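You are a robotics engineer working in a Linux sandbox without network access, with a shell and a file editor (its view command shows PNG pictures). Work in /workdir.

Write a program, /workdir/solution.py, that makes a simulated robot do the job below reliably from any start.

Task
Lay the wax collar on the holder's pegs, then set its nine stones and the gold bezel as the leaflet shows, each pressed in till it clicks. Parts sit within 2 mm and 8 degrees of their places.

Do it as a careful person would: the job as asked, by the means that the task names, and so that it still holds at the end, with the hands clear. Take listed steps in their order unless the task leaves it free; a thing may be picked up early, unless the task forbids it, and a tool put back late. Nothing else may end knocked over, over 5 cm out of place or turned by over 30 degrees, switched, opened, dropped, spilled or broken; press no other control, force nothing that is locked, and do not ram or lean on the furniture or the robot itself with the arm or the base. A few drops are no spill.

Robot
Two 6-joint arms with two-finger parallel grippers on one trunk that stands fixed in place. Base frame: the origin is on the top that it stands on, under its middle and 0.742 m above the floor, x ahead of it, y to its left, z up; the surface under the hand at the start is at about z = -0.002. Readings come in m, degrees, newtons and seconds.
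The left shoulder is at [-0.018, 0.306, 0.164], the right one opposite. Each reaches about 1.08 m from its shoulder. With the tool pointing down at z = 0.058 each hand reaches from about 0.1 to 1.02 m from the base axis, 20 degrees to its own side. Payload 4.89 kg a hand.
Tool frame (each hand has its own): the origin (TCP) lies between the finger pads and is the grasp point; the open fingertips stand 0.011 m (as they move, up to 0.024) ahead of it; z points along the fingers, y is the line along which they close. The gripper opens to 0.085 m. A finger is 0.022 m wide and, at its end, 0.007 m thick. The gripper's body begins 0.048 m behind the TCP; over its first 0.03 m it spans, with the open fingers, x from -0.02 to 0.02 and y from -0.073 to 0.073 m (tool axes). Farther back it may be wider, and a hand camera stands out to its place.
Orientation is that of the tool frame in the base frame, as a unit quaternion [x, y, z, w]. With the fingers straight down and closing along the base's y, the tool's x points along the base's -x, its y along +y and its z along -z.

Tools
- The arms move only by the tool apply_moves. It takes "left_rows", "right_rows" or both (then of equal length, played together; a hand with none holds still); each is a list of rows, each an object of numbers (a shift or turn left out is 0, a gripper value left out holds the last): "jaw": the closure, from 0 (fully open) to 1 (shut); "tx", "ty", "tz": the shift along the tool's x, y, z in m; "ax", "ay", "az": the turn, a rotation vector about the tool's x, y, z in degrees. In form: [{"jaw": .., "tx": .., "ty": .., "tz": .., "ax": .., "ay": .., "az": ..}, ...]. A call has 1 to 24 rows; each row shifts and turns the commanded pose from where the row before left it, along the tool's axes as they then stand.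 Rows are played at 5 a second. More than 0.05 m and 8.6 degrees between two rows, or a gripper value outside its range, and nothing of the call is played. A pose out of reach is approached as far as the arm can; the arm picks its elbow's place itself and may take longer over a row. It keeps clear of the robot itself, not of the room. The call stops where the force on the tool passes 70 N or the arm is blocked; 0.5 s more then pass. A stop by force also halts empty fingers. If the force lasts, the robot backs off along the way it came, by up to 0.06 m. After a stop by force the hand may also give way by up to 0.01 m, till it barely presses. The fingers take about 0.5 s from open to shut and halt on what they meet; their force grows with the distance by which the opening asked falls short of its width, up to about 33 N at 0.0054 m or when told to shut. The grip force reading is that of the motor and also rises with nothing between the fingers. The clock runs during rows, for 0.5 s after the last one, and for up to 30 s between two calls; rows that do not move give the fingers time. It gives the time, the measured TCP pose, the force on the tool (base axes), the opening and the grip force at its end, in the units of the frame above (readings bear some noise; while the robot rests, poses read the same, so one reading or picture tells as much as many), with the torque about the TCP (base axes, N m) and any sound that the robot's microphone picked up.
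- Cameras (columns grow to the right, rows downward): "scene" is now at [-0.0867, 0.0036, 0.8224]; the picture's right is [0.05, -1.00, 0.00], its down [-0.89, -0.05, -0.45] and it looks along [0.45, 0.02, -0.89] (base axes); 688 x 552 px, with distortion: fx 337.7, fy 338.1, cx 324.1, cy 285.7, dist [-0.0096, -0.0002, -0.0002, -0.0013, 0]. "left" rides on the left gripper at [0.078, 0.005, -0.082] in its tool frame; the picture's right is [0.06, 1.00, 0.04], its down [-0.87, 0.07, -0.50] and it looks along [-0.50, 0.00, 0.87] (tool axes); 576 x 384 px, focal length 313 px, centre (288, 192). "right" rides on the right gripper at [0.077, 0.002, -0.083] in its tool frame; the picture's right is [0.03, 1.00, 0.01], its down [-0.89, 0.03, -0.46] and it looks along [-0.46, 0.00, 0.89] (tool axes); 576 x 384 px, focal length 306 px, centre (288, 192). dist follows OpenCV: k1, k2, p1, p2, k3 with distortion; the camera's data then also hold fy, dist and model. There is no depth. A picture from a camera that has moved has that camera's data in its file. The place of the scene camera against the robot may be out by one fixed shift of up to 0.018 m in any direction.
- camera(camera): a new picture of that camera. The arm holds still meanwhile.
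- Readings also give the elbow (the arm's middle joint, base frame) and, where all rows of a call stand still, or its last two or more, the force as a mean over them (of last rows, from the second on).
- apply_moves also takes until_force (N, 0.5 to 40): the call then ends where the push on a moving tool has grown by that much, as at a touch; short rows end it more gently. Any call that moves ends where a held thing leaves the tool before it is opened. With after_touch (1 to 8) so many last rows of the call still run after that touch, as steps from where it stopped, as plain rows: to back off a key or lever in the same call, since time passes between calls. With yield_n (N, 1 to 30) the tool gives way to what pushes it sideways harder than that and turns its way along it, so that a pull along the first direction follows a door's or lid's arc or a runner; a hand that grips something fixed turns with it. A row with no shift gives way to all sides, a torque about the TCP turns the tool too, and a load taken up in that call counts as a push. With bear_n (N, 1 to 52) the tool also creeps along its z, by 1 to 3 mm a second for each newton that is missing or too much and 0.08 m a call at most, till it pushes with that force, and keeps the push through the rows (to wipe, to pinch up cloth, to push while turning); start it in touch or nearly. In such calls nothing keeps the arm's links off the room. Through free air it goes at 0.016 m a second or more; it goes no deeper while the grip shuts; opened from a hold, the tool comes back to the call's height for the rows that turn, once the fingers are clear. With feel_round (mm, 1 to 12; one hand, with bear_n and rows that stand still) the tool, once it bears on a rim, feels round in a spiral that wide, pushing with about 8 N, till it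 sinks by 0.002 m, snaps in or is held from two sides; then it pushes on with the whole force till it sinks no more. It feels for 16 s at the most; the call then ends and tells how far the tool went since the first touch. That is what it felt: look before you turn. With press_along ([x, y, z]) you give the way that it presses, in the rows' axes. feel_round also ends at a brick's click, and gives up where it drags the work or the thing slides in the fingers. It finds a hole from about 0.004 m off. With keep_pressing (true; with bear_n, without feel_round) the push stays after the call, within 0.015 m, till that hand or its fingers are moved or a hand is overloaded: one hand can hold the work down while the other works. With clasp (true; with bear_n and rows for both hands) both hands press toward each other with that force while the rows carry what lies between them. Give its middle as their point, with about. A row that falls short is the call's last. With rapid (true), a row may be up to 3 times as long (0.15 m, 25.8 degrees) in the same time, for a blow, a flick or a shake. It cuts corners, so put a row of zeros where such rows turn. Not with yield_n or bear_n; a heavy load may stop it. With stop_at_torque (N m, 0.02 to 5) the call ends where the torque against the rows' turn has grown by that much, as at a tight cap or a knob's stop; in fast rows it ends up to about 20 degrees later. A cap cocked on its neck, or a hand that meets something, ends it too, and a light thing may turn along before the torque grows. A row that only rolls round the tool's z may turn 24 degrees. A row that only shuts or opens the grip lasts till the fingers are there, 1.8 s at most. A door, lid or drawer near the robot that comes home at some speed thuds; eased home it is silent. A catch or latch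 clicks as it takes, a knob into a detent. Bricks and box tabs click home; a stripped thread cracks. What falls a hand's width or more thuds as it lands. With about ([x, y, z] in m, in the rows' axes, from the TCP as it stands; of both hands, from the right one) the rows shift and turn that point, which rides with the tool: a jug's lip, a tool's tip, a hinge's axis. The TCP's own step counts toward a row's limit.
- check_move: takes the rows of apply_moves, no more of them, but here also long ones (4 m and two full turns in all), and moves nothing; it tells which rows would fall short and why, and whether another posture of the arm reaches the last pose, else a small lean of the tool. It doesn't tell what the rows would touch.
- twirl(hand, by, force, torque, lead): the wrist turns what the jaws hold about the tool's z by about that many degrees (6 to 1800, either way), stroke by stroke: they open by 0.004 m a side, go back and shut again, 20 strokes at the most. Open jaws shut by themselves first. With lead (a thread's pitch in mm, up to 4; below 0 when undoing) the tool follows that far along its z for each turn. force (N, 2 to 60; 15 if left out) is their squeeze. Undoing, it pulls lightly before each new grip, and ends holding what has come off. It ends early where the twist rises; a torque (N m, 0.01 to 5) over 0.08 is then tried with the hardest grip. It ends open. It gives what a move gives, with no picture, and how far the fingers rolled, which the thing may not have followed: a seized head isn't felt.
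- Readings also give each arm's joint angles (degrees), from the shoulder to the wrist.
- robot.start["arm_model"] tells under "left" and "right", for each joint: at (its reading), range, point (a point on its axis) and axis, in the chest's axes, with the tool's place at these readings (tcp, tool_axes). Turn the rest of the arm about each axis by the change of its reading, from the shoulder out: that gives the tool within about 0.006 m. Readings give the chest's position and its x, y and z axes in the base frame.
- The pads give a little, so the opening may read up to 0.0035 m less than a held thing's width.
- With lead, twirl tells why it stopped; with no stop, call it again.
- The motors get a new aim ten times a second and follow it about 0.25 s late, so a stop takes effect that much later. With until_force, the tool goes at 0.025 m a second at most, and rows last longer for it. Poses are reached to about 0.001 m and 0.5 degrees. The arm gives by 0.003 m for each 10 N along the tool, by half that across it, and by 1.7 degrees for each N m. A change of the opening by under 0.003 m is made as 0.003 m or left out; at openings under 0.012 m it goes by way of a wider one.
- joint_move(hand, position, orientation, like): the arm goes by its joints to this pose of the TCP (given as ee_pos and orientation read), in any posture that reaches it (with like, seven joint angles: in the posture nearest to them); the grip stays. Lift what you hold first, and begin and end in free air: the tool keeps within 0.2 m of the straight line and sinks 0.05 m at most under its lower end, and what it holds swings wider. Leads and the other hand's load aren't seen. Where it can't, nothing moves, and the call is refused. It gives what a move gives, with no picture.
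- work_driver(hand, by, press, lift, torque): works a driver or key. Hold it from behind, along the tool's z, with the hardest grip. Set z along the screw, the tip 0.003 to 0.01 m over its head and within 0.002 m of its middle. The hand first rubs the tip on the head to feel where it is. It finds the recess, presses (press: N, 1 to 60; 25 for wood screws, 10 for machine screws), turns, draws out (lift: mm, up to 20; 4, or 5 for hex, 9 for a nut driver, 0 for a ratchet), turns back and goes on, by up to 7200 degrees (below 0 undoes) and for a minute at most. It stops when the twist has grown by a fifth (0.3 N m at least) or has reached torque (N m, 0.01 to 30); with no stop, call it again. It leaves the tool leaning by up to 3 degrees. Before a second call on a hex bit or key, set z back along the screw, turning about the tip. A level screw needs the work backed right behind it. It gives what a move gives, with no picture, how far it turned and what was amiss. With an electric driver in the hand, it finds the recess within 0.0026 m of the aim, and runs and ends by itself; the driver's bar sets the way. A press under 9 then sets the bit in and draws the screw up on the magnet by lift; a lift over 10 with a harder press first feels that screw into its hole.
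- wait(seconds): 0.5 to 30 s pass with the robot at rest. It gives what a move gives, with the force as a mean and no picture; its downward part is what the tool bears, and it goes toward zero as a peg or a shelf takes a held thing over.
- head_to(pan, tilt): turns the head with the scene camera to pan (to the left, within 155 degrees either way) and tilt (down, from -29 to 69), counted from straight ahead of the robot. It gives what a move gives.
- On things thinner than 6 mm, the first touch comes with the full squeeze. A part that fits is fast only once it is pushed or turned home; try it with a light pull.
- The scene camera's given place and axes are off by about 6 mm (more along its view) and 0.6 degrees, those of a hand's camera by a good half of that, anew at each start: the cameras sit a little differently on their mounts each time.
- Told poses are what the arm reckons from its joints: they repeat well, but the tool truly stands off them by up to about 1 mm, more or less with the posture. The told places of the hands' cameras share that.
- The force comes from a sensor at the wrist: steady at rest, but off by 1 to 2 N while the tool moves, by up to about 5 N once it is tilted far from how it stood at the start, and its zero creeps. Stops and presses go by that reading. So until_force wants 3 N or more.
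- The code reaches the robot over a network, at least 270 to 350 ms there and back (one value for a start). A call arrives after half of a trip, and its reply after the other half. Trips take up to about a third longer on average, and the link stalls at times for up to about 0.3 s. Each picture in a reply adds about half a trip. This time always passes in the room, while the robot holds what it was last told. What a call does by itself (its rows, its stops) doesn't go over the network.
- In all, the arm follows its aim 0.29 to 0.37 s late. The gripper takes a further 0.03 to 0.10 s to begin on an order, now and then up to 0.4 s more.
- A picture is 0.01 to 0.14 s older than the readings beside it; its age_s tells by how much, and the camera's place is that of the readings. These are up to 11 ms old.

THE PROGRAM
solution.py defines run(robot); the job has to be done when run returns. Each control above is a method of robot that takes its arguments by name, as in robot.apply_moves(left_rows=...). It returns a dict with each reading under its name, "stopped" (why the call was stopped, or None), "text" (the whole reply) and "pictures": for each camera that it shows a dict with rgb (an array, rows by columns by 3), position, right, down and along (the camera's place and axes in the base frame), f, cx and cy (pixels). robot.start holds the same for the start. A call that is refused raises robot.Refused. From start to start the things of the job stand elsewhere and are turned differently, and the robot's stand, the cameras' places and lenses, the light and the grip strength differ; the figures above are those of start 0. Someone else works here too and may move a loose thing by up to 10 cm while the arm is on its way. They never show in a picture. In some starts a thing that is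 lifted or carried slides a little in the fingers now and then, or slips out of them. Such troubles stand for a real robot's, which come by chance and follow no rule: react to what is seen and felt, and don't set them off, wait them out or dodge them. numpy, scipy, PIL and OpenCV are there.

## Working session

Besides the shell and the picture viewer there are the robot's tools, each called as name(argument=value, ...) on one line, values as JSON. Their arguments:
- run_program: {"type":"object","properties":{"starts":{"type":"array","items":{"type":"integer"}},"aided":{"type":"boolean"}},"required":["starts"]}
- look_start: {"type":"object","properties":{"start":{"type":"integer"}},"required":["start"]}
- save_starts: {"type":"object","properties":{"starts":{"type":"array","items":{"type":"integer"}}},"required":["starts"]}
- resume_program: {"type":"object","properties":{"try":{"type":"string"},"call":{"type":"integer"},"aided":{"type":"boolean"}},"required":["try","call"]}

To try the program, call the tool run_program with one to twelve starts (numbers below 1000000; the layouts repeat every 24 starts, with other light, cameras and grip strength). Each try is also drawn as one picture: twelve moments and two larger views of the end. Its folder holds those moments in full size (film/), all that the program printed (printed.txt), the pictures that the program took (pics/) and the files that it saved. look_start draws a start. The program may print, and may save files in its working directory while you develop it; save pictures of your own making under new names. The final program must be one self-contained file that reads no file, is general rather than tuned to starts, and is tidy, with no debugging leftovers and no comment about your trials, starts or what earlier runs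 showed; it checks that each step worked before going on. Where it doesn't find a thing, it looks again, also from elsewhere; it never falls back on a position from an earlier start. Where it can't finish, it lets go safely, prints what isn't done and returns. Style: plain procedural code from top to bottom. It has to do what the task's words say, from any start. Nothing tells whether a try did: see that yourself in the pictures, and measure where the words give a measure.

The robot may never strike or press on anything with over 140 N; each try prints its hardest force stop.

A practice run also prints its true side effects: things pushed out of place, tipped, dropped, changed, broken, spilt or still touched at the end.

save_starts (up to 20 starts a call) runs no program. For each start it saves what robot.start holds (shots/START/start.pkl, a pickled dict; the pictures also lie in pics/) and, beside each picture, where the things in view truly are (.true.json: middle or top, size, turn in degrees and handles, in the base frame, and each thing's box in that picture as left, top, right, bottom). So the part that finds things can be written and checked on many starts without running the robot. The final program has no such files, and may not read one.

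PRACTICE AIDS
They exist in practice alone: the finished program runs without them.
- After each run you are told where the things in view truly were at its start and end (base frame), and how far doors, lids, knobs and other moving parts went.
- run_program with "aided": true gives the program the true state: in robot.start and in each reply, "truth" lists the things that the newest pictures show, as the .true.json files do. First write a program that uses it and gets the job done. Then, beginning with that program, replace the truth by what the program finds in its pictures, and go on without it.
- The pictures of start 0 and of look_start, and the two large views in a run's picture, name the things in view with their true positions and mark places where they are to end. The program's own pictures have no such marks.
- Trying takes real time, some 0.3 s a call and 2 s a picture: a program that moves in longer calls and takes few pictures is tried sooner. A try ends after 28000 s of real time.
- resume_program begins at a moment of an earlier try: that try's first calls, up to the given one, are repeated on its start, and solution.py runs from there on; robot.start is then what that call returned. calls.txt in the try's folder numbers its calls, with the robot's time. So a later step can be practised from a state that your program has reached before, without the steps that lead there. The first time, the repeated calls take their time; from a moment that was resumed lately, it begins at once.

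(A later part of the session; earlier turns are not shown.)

run_program(starts=[100,104,108,109,112,113,114,115], aided=true)

```text
start 100: the program crashed; ended at 876 s after 432 calls; force stops 0; side effects: none; picture: runs/042_start100/film.png
truly, at the start (base frame, m): wax collar model middle [0.315, 0.317, 0.009], turned -46.0 degrees; large oval stone middle [0.455, -0.353, -0.002], turned 141.0 degrees; square stone middle [0.257, -0.181, 0.004], turned -22.0 degrees; small oval stone middle [0.092, -0.002, -0.003], turned -28.0 degrees; small oval stone middle [0.424, -0.172, -0.003], turned -33.0 degrees; round stone middle [0.147, -0.132, -0.003], turned 60.0 degrees; round stone middle [0.41, -0.27, -0.003], turned 89.0 degrees; small round stone middle [0.409, -0.219, -0.003], turned -106.0 degrees; small round stone middle [0.434, 0.044, -0.003], turned 3.0 degrees; beaded bezel middle [0.26, -0.35, -0.004], turned 69.0 degrees; leaflet middle [0.599, 0.029, 0.126], turned -97.0 degrees; shellac jar middle [0.611, -0.353, 0.045], turned -95.0 degrees; talc jar middle [0.523, -0.695, 0.045], turned -154.0 degrees; stone sorting board middle [0.299, -0.205, -0.005], turned -93.0 degrees
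truly, at the end (base frame, m): wax collar model middle [0.311, 0.072, 0.025], turned -96.0 degrees; large oval stone middle [0.278, 0.076, 0.031], turned -97.0 degrees; square stone middle [0.287, 0.107, 0.031], turned -6.0 degrees; square stone middle [0.281, 0.044, 0.031], turned 174.0 degrees; small oval stone middle [0.291, 0.018, 0.031], turned -94.0 degrees; small oval stone middle [0.303, 0.13, 0.031], turned -95.0 degrees; round stone middle [0.323, 0.146, 0.031], turned 151.0 degrees; round stone middle [0.307, -0.002, 0.031], turned 151.0 degrees; small round stone middle [0.345, 0.156, 0.031], turned -61.0 degrees; small round stone middle [0.327, -0.016, 0.031], turned -115.0 degrees; beaded bezel middle [0.278, 0.076, 0.029], turned 84.0 degrees; leaflet middle [0.599, 0.029, 0.126], turned -97.0 degrees; model rest middle [0.313, 0.314, -0.001], turned -52.0 degrees; stone sorting board middle [0.299, -0.205, -0.005], turned -93.0 degrees
The collar is laid and all parts are in.
VERDICT ok [1.8 0.8 0. ]
Traceback (most recent call last):
  File "solution.py", line 1630, in run
    print('calls', len(p.log), 'pictures', sum(l[0] == 'camera' for l in p.log), 'snaps', sum(isinstance(l[2], dict) and 'snap' in str(l[2].get('heard')) for l in p.log), 'clock', BODY['reading']['clock'], 'cpu %.0f' % (_time.process_time() - t))
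                                                                                                                                                                                                                            ~~~~~~~~~~~~~~~~~~~~~^~~
TypeError: unsupported operand type(s) for -: 'float' and 'dict'

start 104: the program crashed; ended at 876 s after 434 calls; force stops 0; side effects: none; picture: runs/042_start104/film.png
truly, at the start (base frame, m): wax collar model middle [0.227, 0.285, 0.011], turned -106.0 degrees; large oval stone middle [0.156, 0.033, 0.001], turned -178.0 degrees; square stone middle [0.389, 0.089, 0.0], turned 44.0 degrees; square stone middle [0.359, -0.401, 0.0], turned -132.0 degrees; small oval stone middle [0.315, -0.12, 0.0], turned -171.0 degrees; small oval stone middle [0.439, -0.357, 0.0], turned -81.0 degrees; round stone middle [0.257, -0.284, 0.006], turned -137.0 degrees; round stone middle [0.413, 0.013, 0.0], turned 163.0 degrees; small round stone middle [0.429, 0.087, 0.0], turned -40.0 degrees; small round stone middle [0.158, -0.362, 0.006], turned 88.0 degrees; beaded bezel middle [0.097, -0.105, -0.002], turned -124.0 degrees; leaflet middle [0.561, 0.003, 0.119], turned -97.0 degrees; shellac jar middle [0.545, -0.459, 0.048], turned -81.0 degrees; stone sorting board middle [0.218, -0.269, -0.002], turned -86.0 degrees
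truly, at the end (base frame, m): wax collar model middle [0.261, 0.037, 0.027], turned -96.0 degrees; large oval stone middle [0.229, 0.04, 0.033], turned 83.0 degrees; square stone middle [0.231, 0.008, 0.033], turned -6.0 degrees; square stone middle [0.237, 0.071, 0.033], turned -96.0 degrees; small oval stone middle [0.253, 0.093, 0.033], turned -94.0 degrees; small oval stone middle [0.241, -0.017, 0.033], turned -97.0 degrees; round stone middle [0.257, -0.036, 0.033], turned -179.0 degrees; round stone middle [0.272, 0.109, 0.033], turned 149.0 degrees; small round stone middle [0.294, 0.119, 0.033], turned -39.0 degrees; small round stone middle [0.277, -0.05, 0.033], turned 45.0 degrees; beaded bezel middle [0.229, 0.04, 0.031], turned -96.0 degrees; leaflet middle [0.561, 0.003, 0.119], turned -97.0 degrees; model rest middle [0.227, 0.285, 0.001], turned -106.0 degrees; stone sorting board middle [0.218, -0.27, -0.002], turned -86.0 degrees
The collar is laid and all parts are in.
VERDICT ok [1.7 0.7 0. ]
Traceback (most recent call last):
  File "solution.py", line 1630, in run
    print('calls', len(p.log), 'pictures', sum(l[0] == 'camera' for l in p.log), 'snaps', sum(isinstance(l[2], dict) and 'snap' in str(l[2].get('heard')) for l in p.log), 'clock', BODY['reading']['clock'], 'cpu %.0f' % (_time.process_time() - t))
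                                                                                                                                                                                                                            ~~~~~~~~~~~~~~~~~~~~~^~~
TypeError: unsupported operand type(s) for -: 'float' and 'dict'

start 108: the program crashed; ended at 882 s after 444 calls; force stops 0; side effects: none; picture: runs/042_start108/film.png
truly, at the start (base frame, m): wax collar model middle [0.334, 0.238, 0.01], turned 85.0 degrees; large oval stone middle [0.332, -0.317, 0.005], turned -93.0 degrees; square stone middle [0.201, -0.061, -0.002], turned 119.0 degrees; square stone middle [0.166, -0.063, -0.002], turned 101.0 degrees; small oval stone middle [0.381, -0.044, -0.002], turned -18.0 degrees; small oval stone middle [0.499, -0.229, -0.002], turned 52.0 degrees; round stone middle [0.313, -0.415, -0.002], turned 105.0 degrees; small round stone middle [0.357, -0.335, 0.004], turned -164.0 degrees; small round stone middle [0.39, -0.1, -0.002], turned 170.0 degrees; beaded bezel middle [0.334, -0.159, -0.004], turned 152.0 degrees; leaflet middle [0.545, 0.039, 0.132], turned -84.0 degrees; shellac jar middle [0.64, -0.521, 0.043], turned -91.0 degrees; model rest middle [0.326, 0.236, 0.0], turned -91.0 degrees; talc jar middle [0.59, -0.802, 0.043], turned -78.0 degrees; stone sorting board middle [0.291, -0.296, -0.004], turned -85.0 degrees
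truly, at the end (base frame, m): wax collar model middle [0.298, -0.006, 0.025], turned -91.0 degrees; large oval stone middle [0.266, -0.005, 0.031], turned -92.0 degrees; square stone middle [0.272, 0.026, 0.03], turned 88.0 degrees; square stone middle [0.271, -0.036, 0.03], turned -1.0 degrees; small oval stone middle [0.285, 0.049, 0.03], turned 88.0 degrees; small oval stone middle [0.283, -0.06, 0.03], turned 88.0 degrees; round stone middle [0.304, 0.066, 0.03], turned -161.0 degrees; round stone middle [0.3, -0.078, 0.03], turned 81.0 degrees; small round stone middle [0.32, -0.09, 0.03], turned 129.0 degrees; small round stone middle [0.325, 0.077, 0.03], turned -170.0 degrees; beaded bezel middle [0.266, -0.005, 0.029], turned -91.0 degrees; leaflet middle [0.545, 0.039, 0.132], turned -84.0 degrees; model rest middle [0.325, 0.236, 0.0], turned -91.0 degrees; stone sorting board middle [0.291, -0.296, -0.004], turned -85.0 degrees
The collar is laid and all parts are in.
VERDICT ok [2.1 0.3 0. ]
Traceback (most recent call last):
  File "solution.py", line 1630, in run
    print('calls', len(p.log), 'pictures', sum(l[0] == 'camera' for l in p.log), 'snaps', sum(isinstance(l[2], dict) and 'snap' in str(l[2].get('heard')) for l in p.log), 'clock', BODY['reading']['clock'], 'cpu %.0f' % (_time.process_time() - t))
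                                                                                                                                                                                                                            ~~~~~~~~~~~~~~~~~~~~~^~~
TypeError: unsupported operand type(s) for -: 'float' and 'dict'

start 109: the program crashed; ended at 792 s after 394 calls; force stops 0; side effects: none; picture: runs/042_start109/film.png
truly, at the start (base frame, m): wax collar model middle [0.214, 0.294, 0.01], turned -84.0 degrees; large oval stone middle [0.136, 0.017, -0.001], turned -108.0 degrees; square stone middle [0.352, -0.134, -0.002], turned 158.0 degrees; square stone middle [0.185, 0.023, -0.002], turned 116.0 degrees; small oval stone middle [0.114, -0.108, -0.002], turned 81.0 degrees; small oval stone middle [0.204, -0.045, -0.002], turned -146.0 degrees; round stone middle [0.229, -0.139, -0.002], turned -129.0 degrees; round stone middle [0.393, -0.127, -0.002], turned 11.0 degrees; small round stone middle [0.217, -0.107, -0.002], turned -148.0 degrees; small round stone middle [0.431, -0.239, -0.002], turned 139.0 degrees; beaded bezel middle [0.588, -0.233, -0.003], turned -123.0 degrees; shellac jar middle [0.652, -0.377, 0.041], turned -133.0 degrees; leaflet middle [0.559, 0.042, 0.118], turned -77.0 degrees; stone sorting board middle [0.321, -0.278, -0.004], turned -94.0 degrees
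truly, at the end (base frame, m): wax collar model middle [0.303, 0.014, 0.025], turned -89.0 degrees; large oval stone middle [0.27, 0.013, 0.032], turned -90.0 degrees; square stone middle [0.275, 0.045, 0.031], turned -179.0 degrees; square stone middle [0.276, -0.019, 0.031], turned 91.0 degrees; small oval stone middle [0.29, -0.042, 0.031], turned 91.0 degrees; small oval stone middle [0.288, 0.069, 0.031], turned -89.0 degrees; round stone middle [0.306, 0.088, 0.031], turned -76.0 degrees; round stone middle [0.308, -0.06, 0.031], turned 50.0 degrees; small round stone middle [0.326, 0.1, 0.031], turned -126.0 degrees; small round stone middle [0.33, -0.072, 0.031], turned -106.0 degrees; beaded bezel middle [0.27, 0.013, 0.03], turned -89.0 degrees; leaflet middle [0.559, 0.042, 0.118], turned -77.0 degrees; model rest middle [0.216, 0.297, -0.001], turned -96.0 degrees; stone sorting board middle [0.321, -0.278, -0.004], turned -94.0 degrees
The collar is laid and all parts are in.
VERDICT ok [2.  0.1 0. ]
Traceback (most recent call last):
  File "solution.py", line 1630, in run
    print('calls', len(p.log), 'pictures', sum(l[0] == 'camera' for l in p.log), 'snaps', sum(isinstance(l[2], dict) and 'snap' in str(l[2].get('heard')) for l in p.log), 'clock', BODY['reading']['clock'], 'cpu %.0f' % (_time.process_time() - t))
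                                                                                                                                                                                                                            ~~~~~~~~~~~~~~~~~~~~~^~~
TypeError: unsupported operand type(s) for -: 'float' and 'dict'

start 112: the program crashed; ended at 847 s after 422 calls; force stops 0; side effects: none; picture: runs/042_start112/film.png
truly, at the start (base frame, m): wax collar model middle [0.219, 0.304, 0.014], turned -171.0 degrees; large oval stone middle [0.46, -0.411, 0.003], turned 90.0 degrees; square stone middle [0.435, -0.285, 0.003], turned 117.0 degrees; square stone middle [0.367, -0.14, 0.003], turned -90.0 degrees; small oval stone middle [0.186, -0.024, 0.003], turned 0.0 degrees; round stone middle [0.394, -0.016, 0.003], turned 59.0 degrees; round stone middle [0.388, 0.088, 0.003], turned -18.0 degrees; small round stone middle [0.163, -0.155, 0.003], turned -136.0 degrees; beaded bezel middle [0.272, -0.315, 0.007], turned -92.0 degrees; leaflet middle [0.56, -0.015, 0.137], turned -88.0 degrees; shellac jar middle [0.632, -0.458, 0.049], turned -154.0 degrees; talc jar middle [0.645, -0.761, 0.049], turned -146.0 degrees
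truly, at the end (base frame, m): wax collar model middle [0.294, 0.016, 0.029], turned -87.0 degrees; large oval stone middle [0.262, 0.014, 0.035], turned 94.0 degrees; square stone middle [0.266, 0.045, 0.034], turned -177.0 degrees; square stone middle [0.269, -0.015, 0.034], turned -87.0 degrees; small oval stone middle [0.277, 0.068, 0.034], turned 92.0 degrees; small oval stone middle [0.283, -0.037, 0.034], turned 93.0 degrees; round stone middle [0.294, 0.086, 0.034], turned 84.0 degrees; round stone middle [0.301, -0.054, 0.034], turned -81.0 degrees; small round stone middle [0.321, -0.064, 0.034], turned 161.0 degrees; small round stone middle [0.313, 0.098, 0.034], turned 115.0 degrees; beaded bezel middle [0.262, 0.014, 0.033], turned -87.0 degrees; leaflet middle [0.56, -0.015, 0.137], turned -88.0 degrees; stone sorting board middle [0.33, -0.266, 0.001], turned -90.0 degrees; model rest middle [0.206, 0.302, 0.004], turned -134.0 degrees
The collar is laid and all parts are in.
VERDICT ok [2.2 0.4 0. ]
Traceback (most recent call last):
  File "solution.py", line 1630, in run
    print('calls', len(p.log), 'pictures', sum(l[0] == 'camera' for l in p.log), 'snaps', sum(isinstance(l[2], dict) and 'snap' in str(l[2].get('heard')) for l in p.log), 'clock', BODY['reading']['clock'], 'cpu %.0f' % (_time.process_time() - t))
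                                                                                                                                                                                                                            ~~~~~~~~~~~~~~~~~~~~~^~~
TypeError: unsupported operand type(s) for -: 'float' and 'dict'

start 113: the program crashed; ended at 967 s after 476 calls; force stops 0; side effects: none; picture: runs/042_start113/film.png
truly, at the start (base frame, m): wax collar model middle [0.242, 0.344, 0.013], turned 117.0 degrees; large oval stone middle [0.224, -0.009, 0.002], turned -20.0 degrees; square stone middle [0.141, -0.143, 0.001], turned -94.0 degrees; square stone middle [0.207, 0.06, 0.001], turned -119.0 degrees; small oval stone middle [0.339, -0.302, 0.001], turned 119.0 degrees; small oval stone middle [0.26, -0.132, 0.001], turned 177.0 degrees; round stone middle [0.429, 0.069, 0.001], turned -141.0 degrees; small round stone middle [0.231, -0.263, 0.001], turned -49.0 degrees; small round stone middle [0.378, -0.405, 0.001], turned 63.0 degrees; beaded bezel middle [0.446, -0.071, 0.0], turned 24.0 degrees; leaflet middle [0.582, 0.123, 0.138], turned -81.0 degrees; shellac jar middle [0.686, -0.296, 0.047], turned -137.0 degrees; stone sorting board middle [0.44, -0.267, -0.001], turned -87.0 degrees; talc jar middle [0.753, -0.709, 0.047], turned -132.0 degrees
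truly, at the end (base frame, m): wax collar model middle [0.307, 0.038, 0.029], turned -84.0 degrees; large oval stone middle [0.274, 0.034, 0.036], turned -85.0 degrees; square stone middle [0.283, 0.003, 0.035], turned -174.0 degrees; square stone middle [0.276, 0.067, 0.035], turned -174.0 degrees; small oval stone middle [0.298, -0.019, 0.035], turned 95.0 degrees; small oval stone middle [0.287, 0.092, 0.035], turned -83.0 degrees; round stone middle [0.318, -0.036, 0.035], turned -140.0 degrees; round stone middle [0.303, 0.112, 0.035], turned -69.0 degrees; small round stone middle [0.323, 0.126, 0.035], turned -19.0 degrees; small round stone middle [0.341, -0.046, 0.035], turned 18.0 degrees; beaded bezel middle [0.274, 0.034, 0.033], turned 96.0 degrees; leaflet middle [0.582, 0.123, 0.138], turned -81.0 degrees; stone sorting board middle [0.44, -0.267, -0.001], turned -87.0 degrees; model rest middle [0.245, 0.338, 0.003], turned -69.0 degrees
The collar is laid and all parts are in.
VERDICT ok [2.1 0.5 0. ]
Traceback (most recent call last):
  File "solution.py", line 1630, in run
    print('calls', len(p.log), 'pictures', sum(l[0] == 'camera' for l in p.log), 'snaps', sum(isinstance(l[2], dict) and 'snap' in str(l[2].get('heard')) for l in p.log), 'clock', BODY['reading']['clock'], 'cpu %.0f' % (_time.process_time() - t))
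                                                                                                                                                                                                                            ~~~~~~~~~~~~~~~~~~~~~^~~
TypeError: unsupported operand type(s) for -: 'float' and 'dict'

start 114: the program crashed; ended at 777 s after 377 calls; force stops 0; side effects: none; picture: runs/042_start114/film.png
truly, at the start (base frame, m): wax collar model middle [0.321, 0.337, 0.015], turned -93.0 degrees; large oval stone middle [0.46, -0.252, 0.004], turned 45.0 degrees; square stone middle [0.366, -0.02, 0.004], turned -86.0 degrees; square stone middle [0.378, -0.331, 0.004], turned -127.0 degrees; small oval stone middle [0.097, -0.242, 0.004], turned -164.0 degrees; small oval stone middle [0.115, 0.107, 0.004], turned 9.0 degrees; round stone middle [0.23, -0.361, 0.004], turned 110.0 degrees; round stone middle [0.158, -0.014, 0.004], turned 62.0 degrees; small round stone middle [0.126, 0.048, 0.004], turned 146.0 degrees; small round stone middle [0.238, -0.169, 0.01], turned 40.0 degrees; beaded bezel middle [0.444, -0.196, 0.002], turned -83.0 degrees; leaflet middle [0.523, 0.099, 0.13], turned -101.0 degrees; shellac jar middle [0.613, -0.364, 0.048], turned -46.0 degrees; stone sorting board middle [0.281, -0.208, 0.001], turned -101.0 degrees
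truly, at the end (base frame, m): wax collar model middle [0.262, 0.045, 0.031], turned -93.0 degrees; large oval stone middle [0.229, 0.046, 0.038], turned 87.0 degrees; square stone middle [0.233, 0.014, 0.037], turned -3.0 degrees; square stone middle [0.236, 0.078, 0.037], turned 177.0 degrees; small oval stone middle [0.251, 0.102, 0.037], turned -92.0 degrees; small oval stone middle [0.245, -0.011, 0.037], turned -92.0 degrees; round stone middle [0.262, -0.031, 0.037], turned -169.0 degrees; round stone middle [0.27, 0.119, 0.037], turned 110.0 degrees; small round stone middle [0.292, 0.13, 0.037], turned 179.0 degrees; small round stone middle [0.283, -0.044, 0.037], turned -29.0 degrees; beaded bezel middle [0.229, 0.046, 0.036], turned -93.0 degrees; leaflet middle [0.523, 0.099, 0.13], turned -101.0 degrees; stone sorting board middle [0.281, -0.208, 0.001], turned -101.0 degrees; model rest middle [0.32, 0.337, 0.005], turned -93.0 degrees
The collar is laid and all parts are in.
VERDICT ok [1.3 0.2 0. ]
Traceback (most recent call last):
  File "solution.py", line 1630, in run
    print('calls', len(p.log), 'pictures', sum(l[0] == 'camera' for l in p.log), 'snaps', sum(isinstance(l[2], dict) and 'snap' in str(l[2].get('heard')) for l in p.log), 'clock', BODY['reading']['clock'], 'cpu %.0f' % (_time.process_time() - t))
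                                                                                                                                                                                                                            ~~~~~~~~~~~~~~~~~~~~~^~~
TypeError: unsupported operand type(s) for -: 'float' and 'dict'

start 115: the program crashed; ended at 937 s after 463 calls; force stops 0; side effects: none; picture: runs/042_start115/film.png
truly, at the start (base frame, m): large oval stone middle [0.437, -0.337, -0.001], turned -168.0 degrees; square stone middle [0.285, -0.259, 0.005], turned 178.0 degrees; square stone middle [0.504, -0.204, -0.001], turned 62.0 degrees; small oval stone middle [0.361, -0.3, 0.005], turned -99.0 degrees; round stone middle [0.42, -0.416, -0.001], turned -141.0 degrees; round stone middle [0.323, -0.422, -0.001], turned 43.0 degrees; small round stone middle [0.513, -0.273, -0.001], turned 17.0 degrees; small round stone middle [0.429, -0.239, -0.001], turned -4.0 degrees; beaded bezel middle [0.381, -0.125, -0.003], turned 69.0 degrees; leaflet middle [0.517, 0.087, 0.127], turned -83.0 degrees; shellac jar middle [0.635, -0.362, 0.045], turned -149.0 degrees; talc jar middle [0.654, -0.732, 0.045], turned -141.0 degrees; stone sorting board middle [0.318, -0.242, -0.004], turned -94.0 degrees
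truly, at the end (base frame, m): wax collar model middle [0.272, 0.005, 0.026], turned -86.0 degrees; large oval stone middle [0.24, 0.003, 0.032], turned -86.0 degrees; square stone middle [0.243, 0.035, 0.031], turned -176.0 degrees; square stone middle [0.248, -0.027, 0.031], turned 94.0 degrees; small oval stone middle [0.262, -0.05, 0.031], turned -87.0 degrees; small oval stone middle [0.254, 0.059, 0.031], turned -87.0 degrees; round stone middle [0.281, -0.067, 0.031], turned -98.0 degrees; round stone middle [0.271, 0.078, 0.031], turned -60.0 degrees; small round stone middle [0.291, 0.091, 0.031], turned 57.0 degrees; small round stone middle [0.302, -0.077, 0.031], turned 84.0 degrees; beaded bezel middle [0.24, 0.003, 0.03], turned 94.0 degrees; leaflet middle [0.517, 0.087, 0.127], turned -83.0 degrees; stone sorting board middle [0.318, -0.242, -0.004], turned -95.0 degrees; model rest middle [0.229, 0.316, 0.0], turned -85.0 degrees
The collar is laid and all parts are in.
VERDICT ok [1.8 0.2 0. ]
Traceback (most recent call last):
  File "solution.py", line 1630, in run
    print('calls', len(p.log), 'pictures', sum(l[0] == 'camera' for l in p.log), 'snaps', sum(isinstance(l[2], dict) and 'snap' in str(l[2].get('heard')) for l in p.log), 'clock', BODY['reading']['clock'], 'cpu %.0f' % (_time.process_time() - t))
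                                                                                                                                                                                                                            ~~~~~~~~~~~~~~~~~~~~~^~~
TypeError: unsupported operand type(s) for -: 'float' and 'dict'
```

```bash
cd /workdir/dev && cat wrap.py && cat build.py && ls /workdir /workdir/dev && wc -l ../src/*
```

```text
# ======== development wrapper
import pickle as _pickle, traceback as _tb, time as _time
_run = run
class _Proxy:
    def __init__(s, r): s.r = r; s.Refused = r.Refused; s.start = r.start; s.log = [('start', {}, s.strip(r.start))]
    def strip(s, rep):
        rep = dict(rep); rep['pictures'] = {k: {a: b for a, b in p.items() if a != 'rgb'} for k, p in rep.get('pictures', {}).items()}; return rep
    def __getattr__(s, name):
        def call(**kw):
            try: rep = getattr(s.r, name)(**kw)
            except s.Refused as e:
                s.log.append((name, kw, 'refused: %s' % e)); print('REFUSED', name, str(e)[:150]); raise
            s.log.append((name, kw, s.strip(rep))); return rep
        return call
_T = []
def _short(v):
    if isinstance(v, np.ndarray):
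        if v.shape == (4, 4): return '<%.1f %.1f %.1f y%.1f t%.1f>' % (*v[:3, 3], yaw_of(v), min(tilt_of(v), 180 - tilt_of(v)))
        return str(v.round(2).tolist()) if v.size < 14 else '[..]'
    if isinstance(v, dict): return 'view' if 'rgb' in v else '{' + ' '.join('%s:%s' % (k, _short(x)) for k, x in v.items() if k != 'mount' or abs(x - np.eye(4)).max() > 0) + '}'
    if isinstance(v, (list, tuple)): return '(' + ' '.join(map(_short, v)) + ')' if len(v) < 7 else '(%d)' % len(v)
    if isinstance(v, (float, np.floating)): return '%.2f' % v
    return getattr(v, '__name__', str(v))
_depth = [0]
def _trace(name):
    f = globals().get(name)
    if f is None: return
    def g(*a, **k):
        if name == 'fit_outline' and _T and 'locate_part(' in _T[-1] and '->' not in _T[-1]: return f(*a, **k)
        i = len(_T); rb = BODY.get('robot')
        _T.append('%4d %s%s(%s)' % (len(rb.log) if rb else 0, ' ' * _depth[0], name, ' '.join([_short(x) for x in (a[:3] if name == 'fit_outline' else a[:2] if name == 'travel' else a)] + ['%s=%s' % (q, _short(x)) for q, x in k.items() if q != 'pivot']))); _depth[0] += 1
        try: r = f(*a, **k)
        except Exception as e:
            if not hasattr(e, 'shown'): e.shown = print(_tb.format_exc()[-500:])
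            raise
        finally: _depth[0] -= 1
        _T[i] += ' -> ' + _short(r)
        if a and isinstance(a[0], str) and a[0] in SIDE and name in _MOVES:
            h = a[0]; R = BODY['reading']
            _T[i] += ' | %s F%s op%.1f g%.1f %s %s' % (_short(tool_now(h)), R[h + '_ft_force'], opening_now(h), R[h + '_gripper_force'], R.get('heard') or '', (R['stopped'] or '')[27:75])
        return r
    globals()[name] = g
_MOVES = ('travel', 'glide', 'open_to', 'feel_for_seat', 'push')
for _n in _MOVES + TRACED: _trace(_n)
def run(robot):
    p = _Proxy(robot); t = _time.process_time()
    try: _run(p)
    except Exception: print(_tb.format_exc()[-900:])
    _pickle.dump(p.log, open('log.pkl', 'wb')); open('trace.txt', 'w').write('\n'.join(_T) + '\n')
    _pickle.dump(({k: v for k, v in ROOM.items()}, {k: v for k, v in BODY.items() if k != 'robot'}), open('state.pkl', 'wb'))
    if 'truth' in robot.start:
        T = robot.camera(camera='scene').get('truth') or []; bad = []; worst = [0, 0, 0]
        try: look_at('left', apply(ROOM['holder']['left'], (0, -55, 0)), 260, 0, 15); T += p.log[-1][2].get('truth') or []
        except Exception as e: print(e)
        for nm, an in STEPS if 'collar' in ROOM else []:
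            S = seat_of('left', an); ts = [t for t in T if t['name'] == ('beaded bezel' if 'bezel' in nm else nm)]
            t = min(ts, key=lambda t: length(np.array(t['centre'][:2]) * 1e3 - S[:2, 3])) if ts else None
            e = [length(np.array(t['centre'][:2]) * 1e3 - S[:2, 3]), abs(t['foot_top_z'][0] * 1e3 - S[2, 3]), t['tilt']] if t else [99, 99, 99]
            if (np.array(e) > (2.6, 1.9, 3)).any(): bad.append((nm, an, np.round(e).tolist()))
            else: worst = np.maximum(worst, e)
        print('VERDICT', 'no collar' if 'collar' not in ROOM else bad[:3] or 'ok', np.round(worst, 1))
    print('calls', len(p.log), 'pictures', sum(l[0] == 'camera' for l in p.log), 'snaps', sum(isinstance(l[2], dict) and 'snap' in str(l[2].get('heard')) for l in p.log), 'clock', BODY['reading']['clock'], 'cpu %.0f' % (_time.process_time() - t))
import glob,sys
src=''.join(open(f).read() for f in sorted(glob.glob('/workdir/src/[0-9]_*.py'))).rstrip()+'\n'
args=sys.argv[1:]
if 'final' not in args:
    for a in args: src+=open(a).read()
    src+='\nTRACED=%r\n'%(tuple(open('/workdir/dev/traced.txt').read().split()),)+open('/workdir/dev/wrap.py').read()
compile(src,'solution.py','exec');open('/workdir/solution.py','w').write(src);print(len(src.split('\n')),'lines')
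/workdir:
dev
pics
runs
shots
solution.py
src
src_034
start0
view

/workdir/dev:
a.txt
b.txt
b1.py
ba.pkl
ba.py
ba2.py
ba3.pkl
ba3.py
ba4.pkl
ba4.py
ba5.py
ba6.py
ba7.py
base.py
build.py
c1.py
c2.py
c3.py
dig.py
dr2.py
drops.py
ds
ds.py
e.py
e1.py
e2.py
e3.py
e4.py
e5.py
e6.py
e7.py
e8.py
e9.py
ed.py
eh.py
g1.py
g10.py
g11.py
g12.py
g13.py
g2.py
g3.py
g4.pkl
g4.py
g5.py
g6.py
g7.py
g8.py
g9.py
geo.py
h1.py
h2.py
h3.py
h4.py
h4a.txt
h4b.txt
h5.py
h6.py
k1.py
lib.py
m1.pkl
m1.py
m2.py
m3.pkl
m3.py
m4.py
mont.py
p1.pkl
p1.py
p2.pkl
p2.py
p3.pkl
p3.py
p4.py
p5.pkl
p5.py
p6.py
p7.py
q1.py
q2.py
q3.py
q4.py
q5.py
q6.py
q7.py
r1.py
show.py
stack0.0015.npy
stack0.npy
sv.py
t1.py
t2.py
t3.py
t4.py
t5.py
t6.py
t7.py
t8.py
t9.py
tilts.py
traced.txt
v1.py
wrap.py
x1.py
x2.py
x3.py
x4.py
x5.py
x6.py
x7.py
x8.py
  134 ../src/1_head.py
  135 ../src/2_arm.py
  131 ../src/3_move.py
  273 ../src/4_see.py
  159 ../src/5_fit.py
  281 ../src/6_look.py
  452 ../src/7_job.py
 1565 total
```

```bash
cd /workdir/src && cat 1_head.py 2_arm.py 3_move.py
```

```text
"""Lays the wax collar on the holder's pegs, then sets its nine stones and the gold bezel.

Lengths are in mm and angles in degrees. A pose is a 4 x 4 matrix in the base frame.
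One hand works at a time, while the other is parked high up.
"""
from itertools import islice, product

import cv2
import numpy as np
from scipy import ndimage
from scipy.spatial.transform import Rotation

# The robot. The left arm is the mirror image of the right one.
SIDE = {'left': -1, 'right': 1}
OTHER = {'left': 'right', 'right': 'left'}
HUB, PLATE_HALF = np.array([60.0, -420.0, 164.0]), 100.0
UPPER_ARM, FOREARM, WRIST_ASIDE, WRIST_OUT, HAND_LENGTH = 425.0, 392.0, 134.0, 100.0, 242.0
PARKED = np.array([55.0, 260.0, 700.0, 0.0, 0.0, 55.0])
FULL_OPENING = 85.3
UP = np.array([0.0, 0.0, 1.0])
SIGHT = np.array([0.0, -0.2, 1.0])   # in a hand camera's frame, a line of sight well clear of the fingers
CARRY_HEIGHT = 90.0
OWN_WIDTH = 530.0

# The work at its usual size; all of it is scaled together by the size that the holder is seen to have.
# Holder and collar have their origin at the arc's centre, on their top face, and y toward the open side.
ARC_RADIUS = 88.5
BED_INNER, BED_OUTER, BED_ANGLE, BED_HEIGHT = 78.4, 98.45, 86.0, 10.5
BOARD_MIDDLE, BOARD_HALF, BOARD_HEIGHT, BOARD_ROUNDING = np.array([0, -53.4]), np.array([111.6, 62.8]), 16.8, 3.0
TAB_MIDDLE, TAB_HALF = (122.0, -65.5), 13.0
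PEGS = np.array([[-87.43, -13.7, 0.0], [87.43, -13.7, 0.0]])
COLLAR_THICKNESS, COLLAR_ROUNDING, COLLAR_ANGLE, EYELET_RADIUS, RIM_HEIGHT = 3.9, 0.8, 75.0, 6.8, 3.3

# A part has its origin under its middle. 'repeat' is the turn after which it looks the same (0: round).
PARTS = {
    'large oval stone': dict(half=(9.0, 12.3), wall=7.8, dome=3.8, repeat=180, hue=(0.38, -0.75)),
    'gold bezel': dict(half=(14.05, 17.3), wall=7.7, dome=0.0, repeat=180, hue=(0.08, -0.30)),
    'square stone': dict(half=(6.8, 6.8), wall=7.3, dome=3.0, repeat=90, hue=(0.70, 0.06)),
    'small oval stone': dict(half=(5.85, 8.15), wall=7.7, dome=2.6, repeat=180, hue=(0.30, 0.57)),
    'round stone': dict(half=(6.3, 6.3), wall=7.7, dome=2.7, repeat=0, hue=(-0.56, 0.27)),
    'small round stone': dict(half=(5.4, 5.4), wall=7.7, dome=2.5, repeat=0, hue=None),
}
BEADS, BEAD_HEIGHT = 24, 0.5

# The leaflet's steps: each part, and the angle of its seat along the collar.
STEPS = [('large oval stone', 0.0), ('gold bezel', 0.0),
         ('square stone', 20.2), ('square stone', -20.2),
         ('small oval stone', 37.45), ('small oval stone', -37.45),
         ('round stone', 53.7), ('round stone', -53.7),
         ('small round stone', 68.8), ('small round stone', -68.8)]

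BODY = {}   # the robot, its last reading, and for each hand its aim, load and camera corrections
ROOM = {}   # what has been seen at this start


# ---------------------------------------------------------------- geometry

def turn(x=0.0, y=0.0, z=0.0):
    """The rotation matrix of a rotation vector."""
    return cv2.Rodrigues(np.radians([x, y, z]))[0]


def pose(place=(0, 0, 0), axes=np.eye(3)):
    result = np.eye(4)
    result[:3, :3], result[:3, 3] = axes, place
    return result


def step_pose(step):
    """The pose made of a shift and a rotation vector."""
    return pose(step[:3], turn(*step[3:6]))


def inverse(frame):
    return pose(-frame[:3, 3] @ frame[:3, :3], frame[:3, :3].T)


def step_between(first, second):
    """The shift and the rotation vector that lead from one pose to another, in the axes of the first."""
    change = inverse(first) @ second
    return np.r_[change[:3, 3], Rotation.from_matrix(change[:3, :3]).as_rotvec(degrees=True)]


def apply(frame, points):
    return np.asarray(points, float) @ frame[:3, :3].T + frame[:3, 3]


def raised(frame, by):
    return pose(by * UP) @ frame


def drawn_back(tool, by):
    """The tool pose this much higher, and a little back toward the wrist where that leans."""
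    return pose(by * (UP - tool[:3, 2] * (1, 1, 0))) @ tool


def pointing_down(yaw, pitch=0.0):
    """Tool axes. At yaw 0 the camera is on the robot's side; pitch leans the wrist away from the camera."""
    return turn(z=yaw) @ np.diag([-1.0, 1.0, -1.0]) @ turn(y=pitch)


def yaw_of(frame):
    return np.degrees(np.arctan2(-frame[0, 1], frame[1, 1]))


def tilt_of(frame):
    return np.degrees(np.arccos(np.clip(frame[2, 2], -1, 1)))


def wrapped(angle, period=360.0):
    return (angle + period / 2) % period - period / 2


def length(vectors):
    return np.linalg.norm(vectors, axis=-1)


def unit(vectors):
    return vectors / np.maximum(length(vectors), 1e-9)[..., None]


def radial(angles):
    """The outward directions at these angles along the arc of holder or collar."""
    angles = np.radians(angles)
    return np.stack([np.sin(angles), -np.cos(angles), 0 * angles], axis=-1)


def straight(first, second, stride=40.0, twist=7.5):
    """The poses along a straight way, without the first."""
    step = step_between(first, second)
    count = int(max(length(step[:3]) / stride, length(step[3:]) / twist)) + 1
    return [first @ step_pose(step * (k + 1) / count) for k in range(count)]


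# ---------------------------------------------------------------- where the arms fit

def mirrored(hand, frame):
    flip = np.diag([1.0, SIDE[hand], 1.0, 1.0])
    return flip @ frame @ flip


def posture_of(hand, tool):
    """A tool pose as the arm's swing, the tool's reach and height, and the three angles of the wrist."""
    tool = mirrored(hand, tool)
    x, y, _ = tool[:3, 3] - HAND_LENGTH * tool[:3, 2] - HUB
    swing = np.degrees(np.arctan2(y, x) - np.arcsin(min(1.0, WRIST_ASIDE / np.hypot(x, y))))
    axes = turn(z=-swing) @ tool[:3, :3] @ pointing_down(0)
    nod, lean = np.degrees([np.arctan2(axes[0, 2], axes[2, 2]), np.arcsin(-axes[1, 2])])
    roll = -np.degrees(np.arctan2(axes[1, 0], axes[1, 1]))
    return np.array([swing, (tool[:3, 3] - HUB) @ turn(z=swing)[:, 0], tool[2, 3], nod, lean, roll])


def tool_of(hand, posture):
    swing, reach, height, nod, lean, roll = posture
    axes = turn(y=nod) @ turn(x=lean) @ pointing_down(-roll)
    place = (reach, WRIST_ASIDE + HAND_LENGTH * axes[1, 2], height - HUB[2])
    return mirrored(hand, pose(HUB, turn(z=swing)) @ pose(place, axes))


def fingertip(opening):
    """How far the fingertips stand ahead of the tool's origin."""
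    return 24.0 - 13.0 * (max(opening, 0.0) / 85.0) ** 2.5


def finger_boxes(opening, grow=0.0):
    """Boxes that hold the fingers, each as points on its edges in the tool frame."""
    inner, tip = opening / 2, fingertip(opening)
    sizes = ((11, inner + 7.5, -30, tip), (11, inner + 16, -50, tip - 14),
             (14, inner + 30, -60, tip - 38), (20, 63 + opening / 8.5, -70, tip - 60))
    return [np.array([[x * (half + grow), sign * y, z] for x in (-1, 0, 1)
                      for y in (inner - grow, outer + grow) for z in (back, front + grow)])
            for sign in (1, -1) for half, outer, back, front in sizes]


def balls_along(*links):
    """Rows of x, y, z and radius that fill links given as start, end, radius and count."""
    return np.vstack([np.c_[np.linspace(start, end, count), np.full(count, radius)]
                      for start, end, radius, count in links])


POLE = balls_along(((0, 0, 10), (0, 0, 40), 50, 2), ((0, 0, 85), (40, 0, 85), 28, 3),
                   ((0, 0, 100), (-120, 0, 760), 28, 20), ((-110, -50, 830), (-110, 50, 830), 50, 3))
HAND = balls_along(((0, 0, -90), (0, 0, -140), 42, 3), ((50, 0, -92), (84, 0, -92), 24, 2))
TABLE_MARGINS = np.repeat([45, 12, -50, 5], [15, 7, 3, 2])   # for the balls of forearm, wrist, gripper and camera


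def arm_balls(hand, tool):
    """Balls that fill the arm up to the elbow, and from there on; None if the pose is out of reach."""
    swing, _, _, nod, _, roll = posture_of(hand, tool)
    out, aside, _ = turn(z=swing).T
    same = mirrored(hand, tool)
    knuckle = same[:3, 3] - HAND_LENGTH * same[:3, 2]
    wrist = knuckle - WRIST_OUT * turn(z=swing) @ turn(y=nod)[:, 0]
    reach, rise = (wrist - HUB) @ out, wrist[2] - HUB[2]
    span = np.hypot(reach, rise)
    if not 135 < span < UPPER_ARM + FOREARM - 4 or abs(roll) > 171 or (knuckle - HUB) @ out < 120:
        return None
    lift = np.arctan2(reach, rise) - np.arccos((span ** 2 + UPPER_ARM ** 2 - FOREARM ** 2) / (2 * span * UPPER_ARM))
    elbow = HUB + UPPER_ARM * (np.sin(lift) * out + np.cos(lift) * UP)
    upper = balls_along((HUB - 150 * UP, HUB, 60, 5), (HUB + 38 * aside, HUB + 158 * aside, 60, 4),
                        (HUB + 138 * aside, elbow + 138 * aside, 50, 11), (elbow + 27 * aside, elbow + 147 * aside, 55, 4))
    lower = balls_along((elbow + 7 * aside, wrist - 127 * aside, 38, 10), (wrist - 140 * aside, wrist, 40, 5),
                        (wrist, knuckle, 40, 4), (knuckle, knuckle + 70 * same[:3, 2], 40, 3))
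    flip = (1, SIDE[hand], 1, 1)
    return upper * flip, np.vstack([lower * flip, np.c_[apply(tool, HAND[:, :3]), HAND[:, 3]]])


def gap_between(first, second):
    return (length(first[:, None, :3] - second[:, :3]) - first[:, 3:] - second[:, 3]).min()


def body_gap(hand, tool, fingers, others):
    """How much farther than the robot demands the arm keeps from itself and from the rest of the robot."""
    balls = arm_balls(hand, tool)
    if balls is None:
        return -np.inf
    upper, lower = balls
    lower = np.vstack([lower, np.c_[apply(tool, fingers), np.zeros(len(fingers))]])
    return min(gap_between(lower[10:15], upper) - 55, gap_between(lower[15:], upper) - 24,
               gap_between(np.vstack([upper, lower]), others))


def rest_of_body(hand, other_tool):
    """The balls of the head's pole and of the other arm, with the room that the robot keeps round them."""
    arm = np.vstack(arm_balls(OTHER[hand], other_tool) or [POLE[:0]])
    return np.vstack([POLE[:5] - (0, 0, 0, 3), POLE[5:] + (0, 0, 0, 18), arm + (0, 0, 0, 36)])


def box_distance(outside):
    """The distance from a box, given how far points lie outside each pair of its faces."""
    outside = np.stack(outside, axis=-1)
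    return length(np.maximum(outside, 0)) + np.minimum(outside.max(axis=-1), 0)


def leaflet_distance(points):
    """The leaflet is a tent; its frame lies at the middle of its near foot, with x pointing into it."""
    x, y, z = np.moveaxis(apply(inverse(ROOM['leaflet']), points), -1, 0)
    ridge = 0.23 * ROOM['leaflet width']
    slope = (np.abs(x - ridge) - ridge) * np.sin(np.radians(70)) + z * np.cos(np.radians(70))
    return box_distance([np.maximum(slope, z - min(2.8 * ridge, 300)), np.abs(y) - ROOM['leaflet width'] / 2])


def wall_distance(points):
    """Walls may stand along the table's far and left edges."""
    x, y, _ = apply(inverse(ROOM['corner']), points).T
    return np.minimum(15 - x, np.maximum(-35 - y, OWN_WIDTH - points[:, 1]))


def holder_distance(points, hand='right'):
    x, y, z = np.moveaxis(apply(inverse(ROOM['holder'][hand]), points) / ROOM['scale'], -1, 0)
    board = box_distance([np.abs(x) - BOARD_HALF[0], np.abs(y - BOARD_MIDDLE[1]) - BOARD_HALF[1], z + BED_HEIGHT])
    bed = box_distance([np.abs(np.hypot(x, y) - ARC_RADIUS) - 10 + y / 11, y + 5, z - COLLAR_THICKNESS])
    return np.minimum(board, bed) * ROOM['scale']


def room_gap(hand, tool, fingers):
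    """How near the arm, with these points in its tool frame, comes to the things round it."""
    upper, lower = arm_balls(hand, tool)
    balls = np.vstack([upper, lower, np.c_[apply(tool, fingers), np.zeros(len(fingers))]])
    points = balls[:, :3]
    distances = [leaflet_distance(points), wall_distance(points)]
    over_table = lower[:, 2] - lower[:, 3] - ROOM['table'] - TABLE_MARGINS
    if 'clutter' in ROOM:
        clutter = box_distance([map_value(ROOM['clutter'], points), points[:, 2] - ROOM['table'] - 130])
        clutter[:len(upper)] = np.inf
        distances += [clutter, holder_distance(points, hand)]
    return min((np.min(distances, axis=0) - balls[:, 3]).min(), over_table.min())


# ---------------------------------------------------------------- moving

def reading(hand, name):
    return BODY['reading'][f'{hand}_{name}']


def tool_now(hand):
    return pose(np.array(reading(hand, 'ee_pos')) * 1000, Rotation.from_quat(reading(hand, 'orientation')).as_matrix())


def opening_now(hand):
    return reading(hand, 'opening') * 1000


def play(hand, rows, **options):
    """Plays rows; tells whether they ran to their end."""
    for first in range(0, len(rows), 24):
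        BODY['reading'] = BODY['robot'].apply_moves(**{f'{hand}_rows': rows[first:first + 24]}, **options)
        BODY['sounds'] += [sound for sound in ('snap', 'pop') if sound in str(BODY['reading'].get('heard'))]
        if BODY['reading']['stopped']:
            return False
    return True


def open_to(hand, opening):
    play(hand, [dict(jaw=float(np.clip(1 - opening / FULL_OPENING, 0, 1))), {}, {}])


def rows_along(path):
    steps = [step_between(*pair) / (1000, 1000, 1000, 1, 1, 1) for pair in zip(path, path[1:])]
    return [dict(zip(('tx', 'ty', 'tz', 'ax', 'ay', 'az'), step.tolist())) for step in steps]


def follow(hand, path, **options):
    """Moves the tool through these poses; tells whether it got to the last.

    Rows count from the robot's aim, which isn't told and which the arm meets only roughly.
    So the aim is reckoned along, and drawn toward the measured pose after each move.
    """
    ended = play(hand, rows_along([BODY['aim'][hand]] + path) + [{}, {}], **options)
    tool = tool_now(hand)
    miss = step_between(tool, path[-1])
    arrived = ended and length(miss[:3]) < 8 and length(miss[3:]) < 2
    limit = np.array([0.3, 0.3, 0.3, 0.22, 0.22, 0.22])
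    BODY['aim'][hand] = tool @ step_pose(np.where(np.abs(miss) < 3 * limit, np.clip(0.7 * miss, -limit, limit), 0))
    return arrived


def glide(hand, goal, stride=25.0, **options):
    return follow(hand, straight(BODY['aim'][hand], goal, stride), **options)


def swung(hand, first, second, stride):
    """The poses on the way from one posture to another, without the first."""
    change = np.abs(second - first)
    way = length([np.radians(change[0]) * (max(first[1], second[1]) + 50), change[1], change[2]]) + 4.3 * change[4]
    twist = abs((second - first) @ (1, 0, 0, 0, 0, -1)) + change[0] / 2 + change[3] + change[4]
    count = int(max(way, 5.3 * twist) / stride) + 1
    return [tool_of(hand, posture) for posture in np.linspace(first, second, count + 1)[1:]]


def gaps_at(hand, tool, fingers, others):
    """The arm's clearance from the robot and from the room."""
    body = body_gap(hand, tool, fingers, others)
    return np.array([body, room_gap(hand, tool, fingers) if body > -np.inf else body])


def routes(hand, goal, stride):
    """Yields clear ways to a pose, the lowest first: straight up, round the arm's base, and straight down."""
    start = BODY['aim'][hand]
    fingers = np.vstack(finger_boxes(opening_now(hand)) + BODY['load'])
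    others = rest_of_body(hand, tool_now(OTHER[hand]))

    def clear(path):
        least = np.min([gaps_at(hand, path[k], fingers, others) for k in (0, -1)] + [(8, 20)], axis=0) - 2
        return least[0] > -40 and all((gaps_at(hand, tool, fingers, others) > least).all() for tool in path)

    for height in (CARRY_HEIGHT, 180, 350):
        ends = [raised(end, max(0, ROOM['table'] + height - end[2, 3])) for end in (start, goal)]
        rise, sink = straight(start, ends[0], stride), straight(ends[1], goal, stride)
        if not (clear([start] + rise) and clear([ends[1]] + sink)):
            continue
        first, last = (posture_of(hand, end) for end in ends)
        detours = [[np.r_[stop[0], reach, stop[2:]] for stop in between]
                   for between in ([(first + last) / 2], [first, last]) for reach in (420, 330, 520, 250)]
        for detour in [[]] + detours:
            stops = [first] + detour + [last]
            across = [tool for pair in zip(stops, stops[1:]) for tool in swung(hand, *pair, stride)]
            if clear([ends[0]] + across):
                yield rise + across, sink


def in_reach(hand, path):
    """Asks the robot whether it can follow this path."""
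    path = [BODY['aim'][hand]] + path
    picked = np.unique(np.linspace(0, len(path) - 1, 25).round().astype(int))
    try:
        reply = BODY['robot'].check_move(**{f'{hand}_rows': rows_along([path[k] for k in picked])})
    except BODY['robot'].Refused:
        return False
    return 'fall short' not in reply['text']


def travel(hand, goal, then=(), stride=40.0):
    """Takes the tool to a pose from which it can go on to those in then; tells whether it got there."""
    for across, sink in islice(routes(hand, goal, stride), 4):
        if in_reach(hand, across + sink + list(then)):
            BODY['trail'][hand].append(across[-1])
            if len(sink) == 1:
                return follow(hand, across + sink)
            return follow(hand, across) and glide(hand, goal)
    return False


def park(hand):
    """Takes the arm out of the way. While there is no way there, it goes back to where it was before."""
    goal = tool_of(hand, PARKED)
    for earlier in BODY['trail'][hand][::-1][:12] + [goal, goal]:
        if length(step_between(tool_now(hand), goal)) < 20 or travel(hand, goal):
            return True
        travel(hand, earlier)
    return False


def fits(hand, tool, opening=0.0, load=(), room=10.0):
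    """Whether the arm has room in this pose while the other is parked."""
    fingers = np.vstack(finger_boxes(opening) + list(load))
    others = rest_of_body(hand, tool_of(OTHER[hand], PARKED))
    return bool((gaps_at(hand, tool, fingers, others) > (0, room)).all())
```

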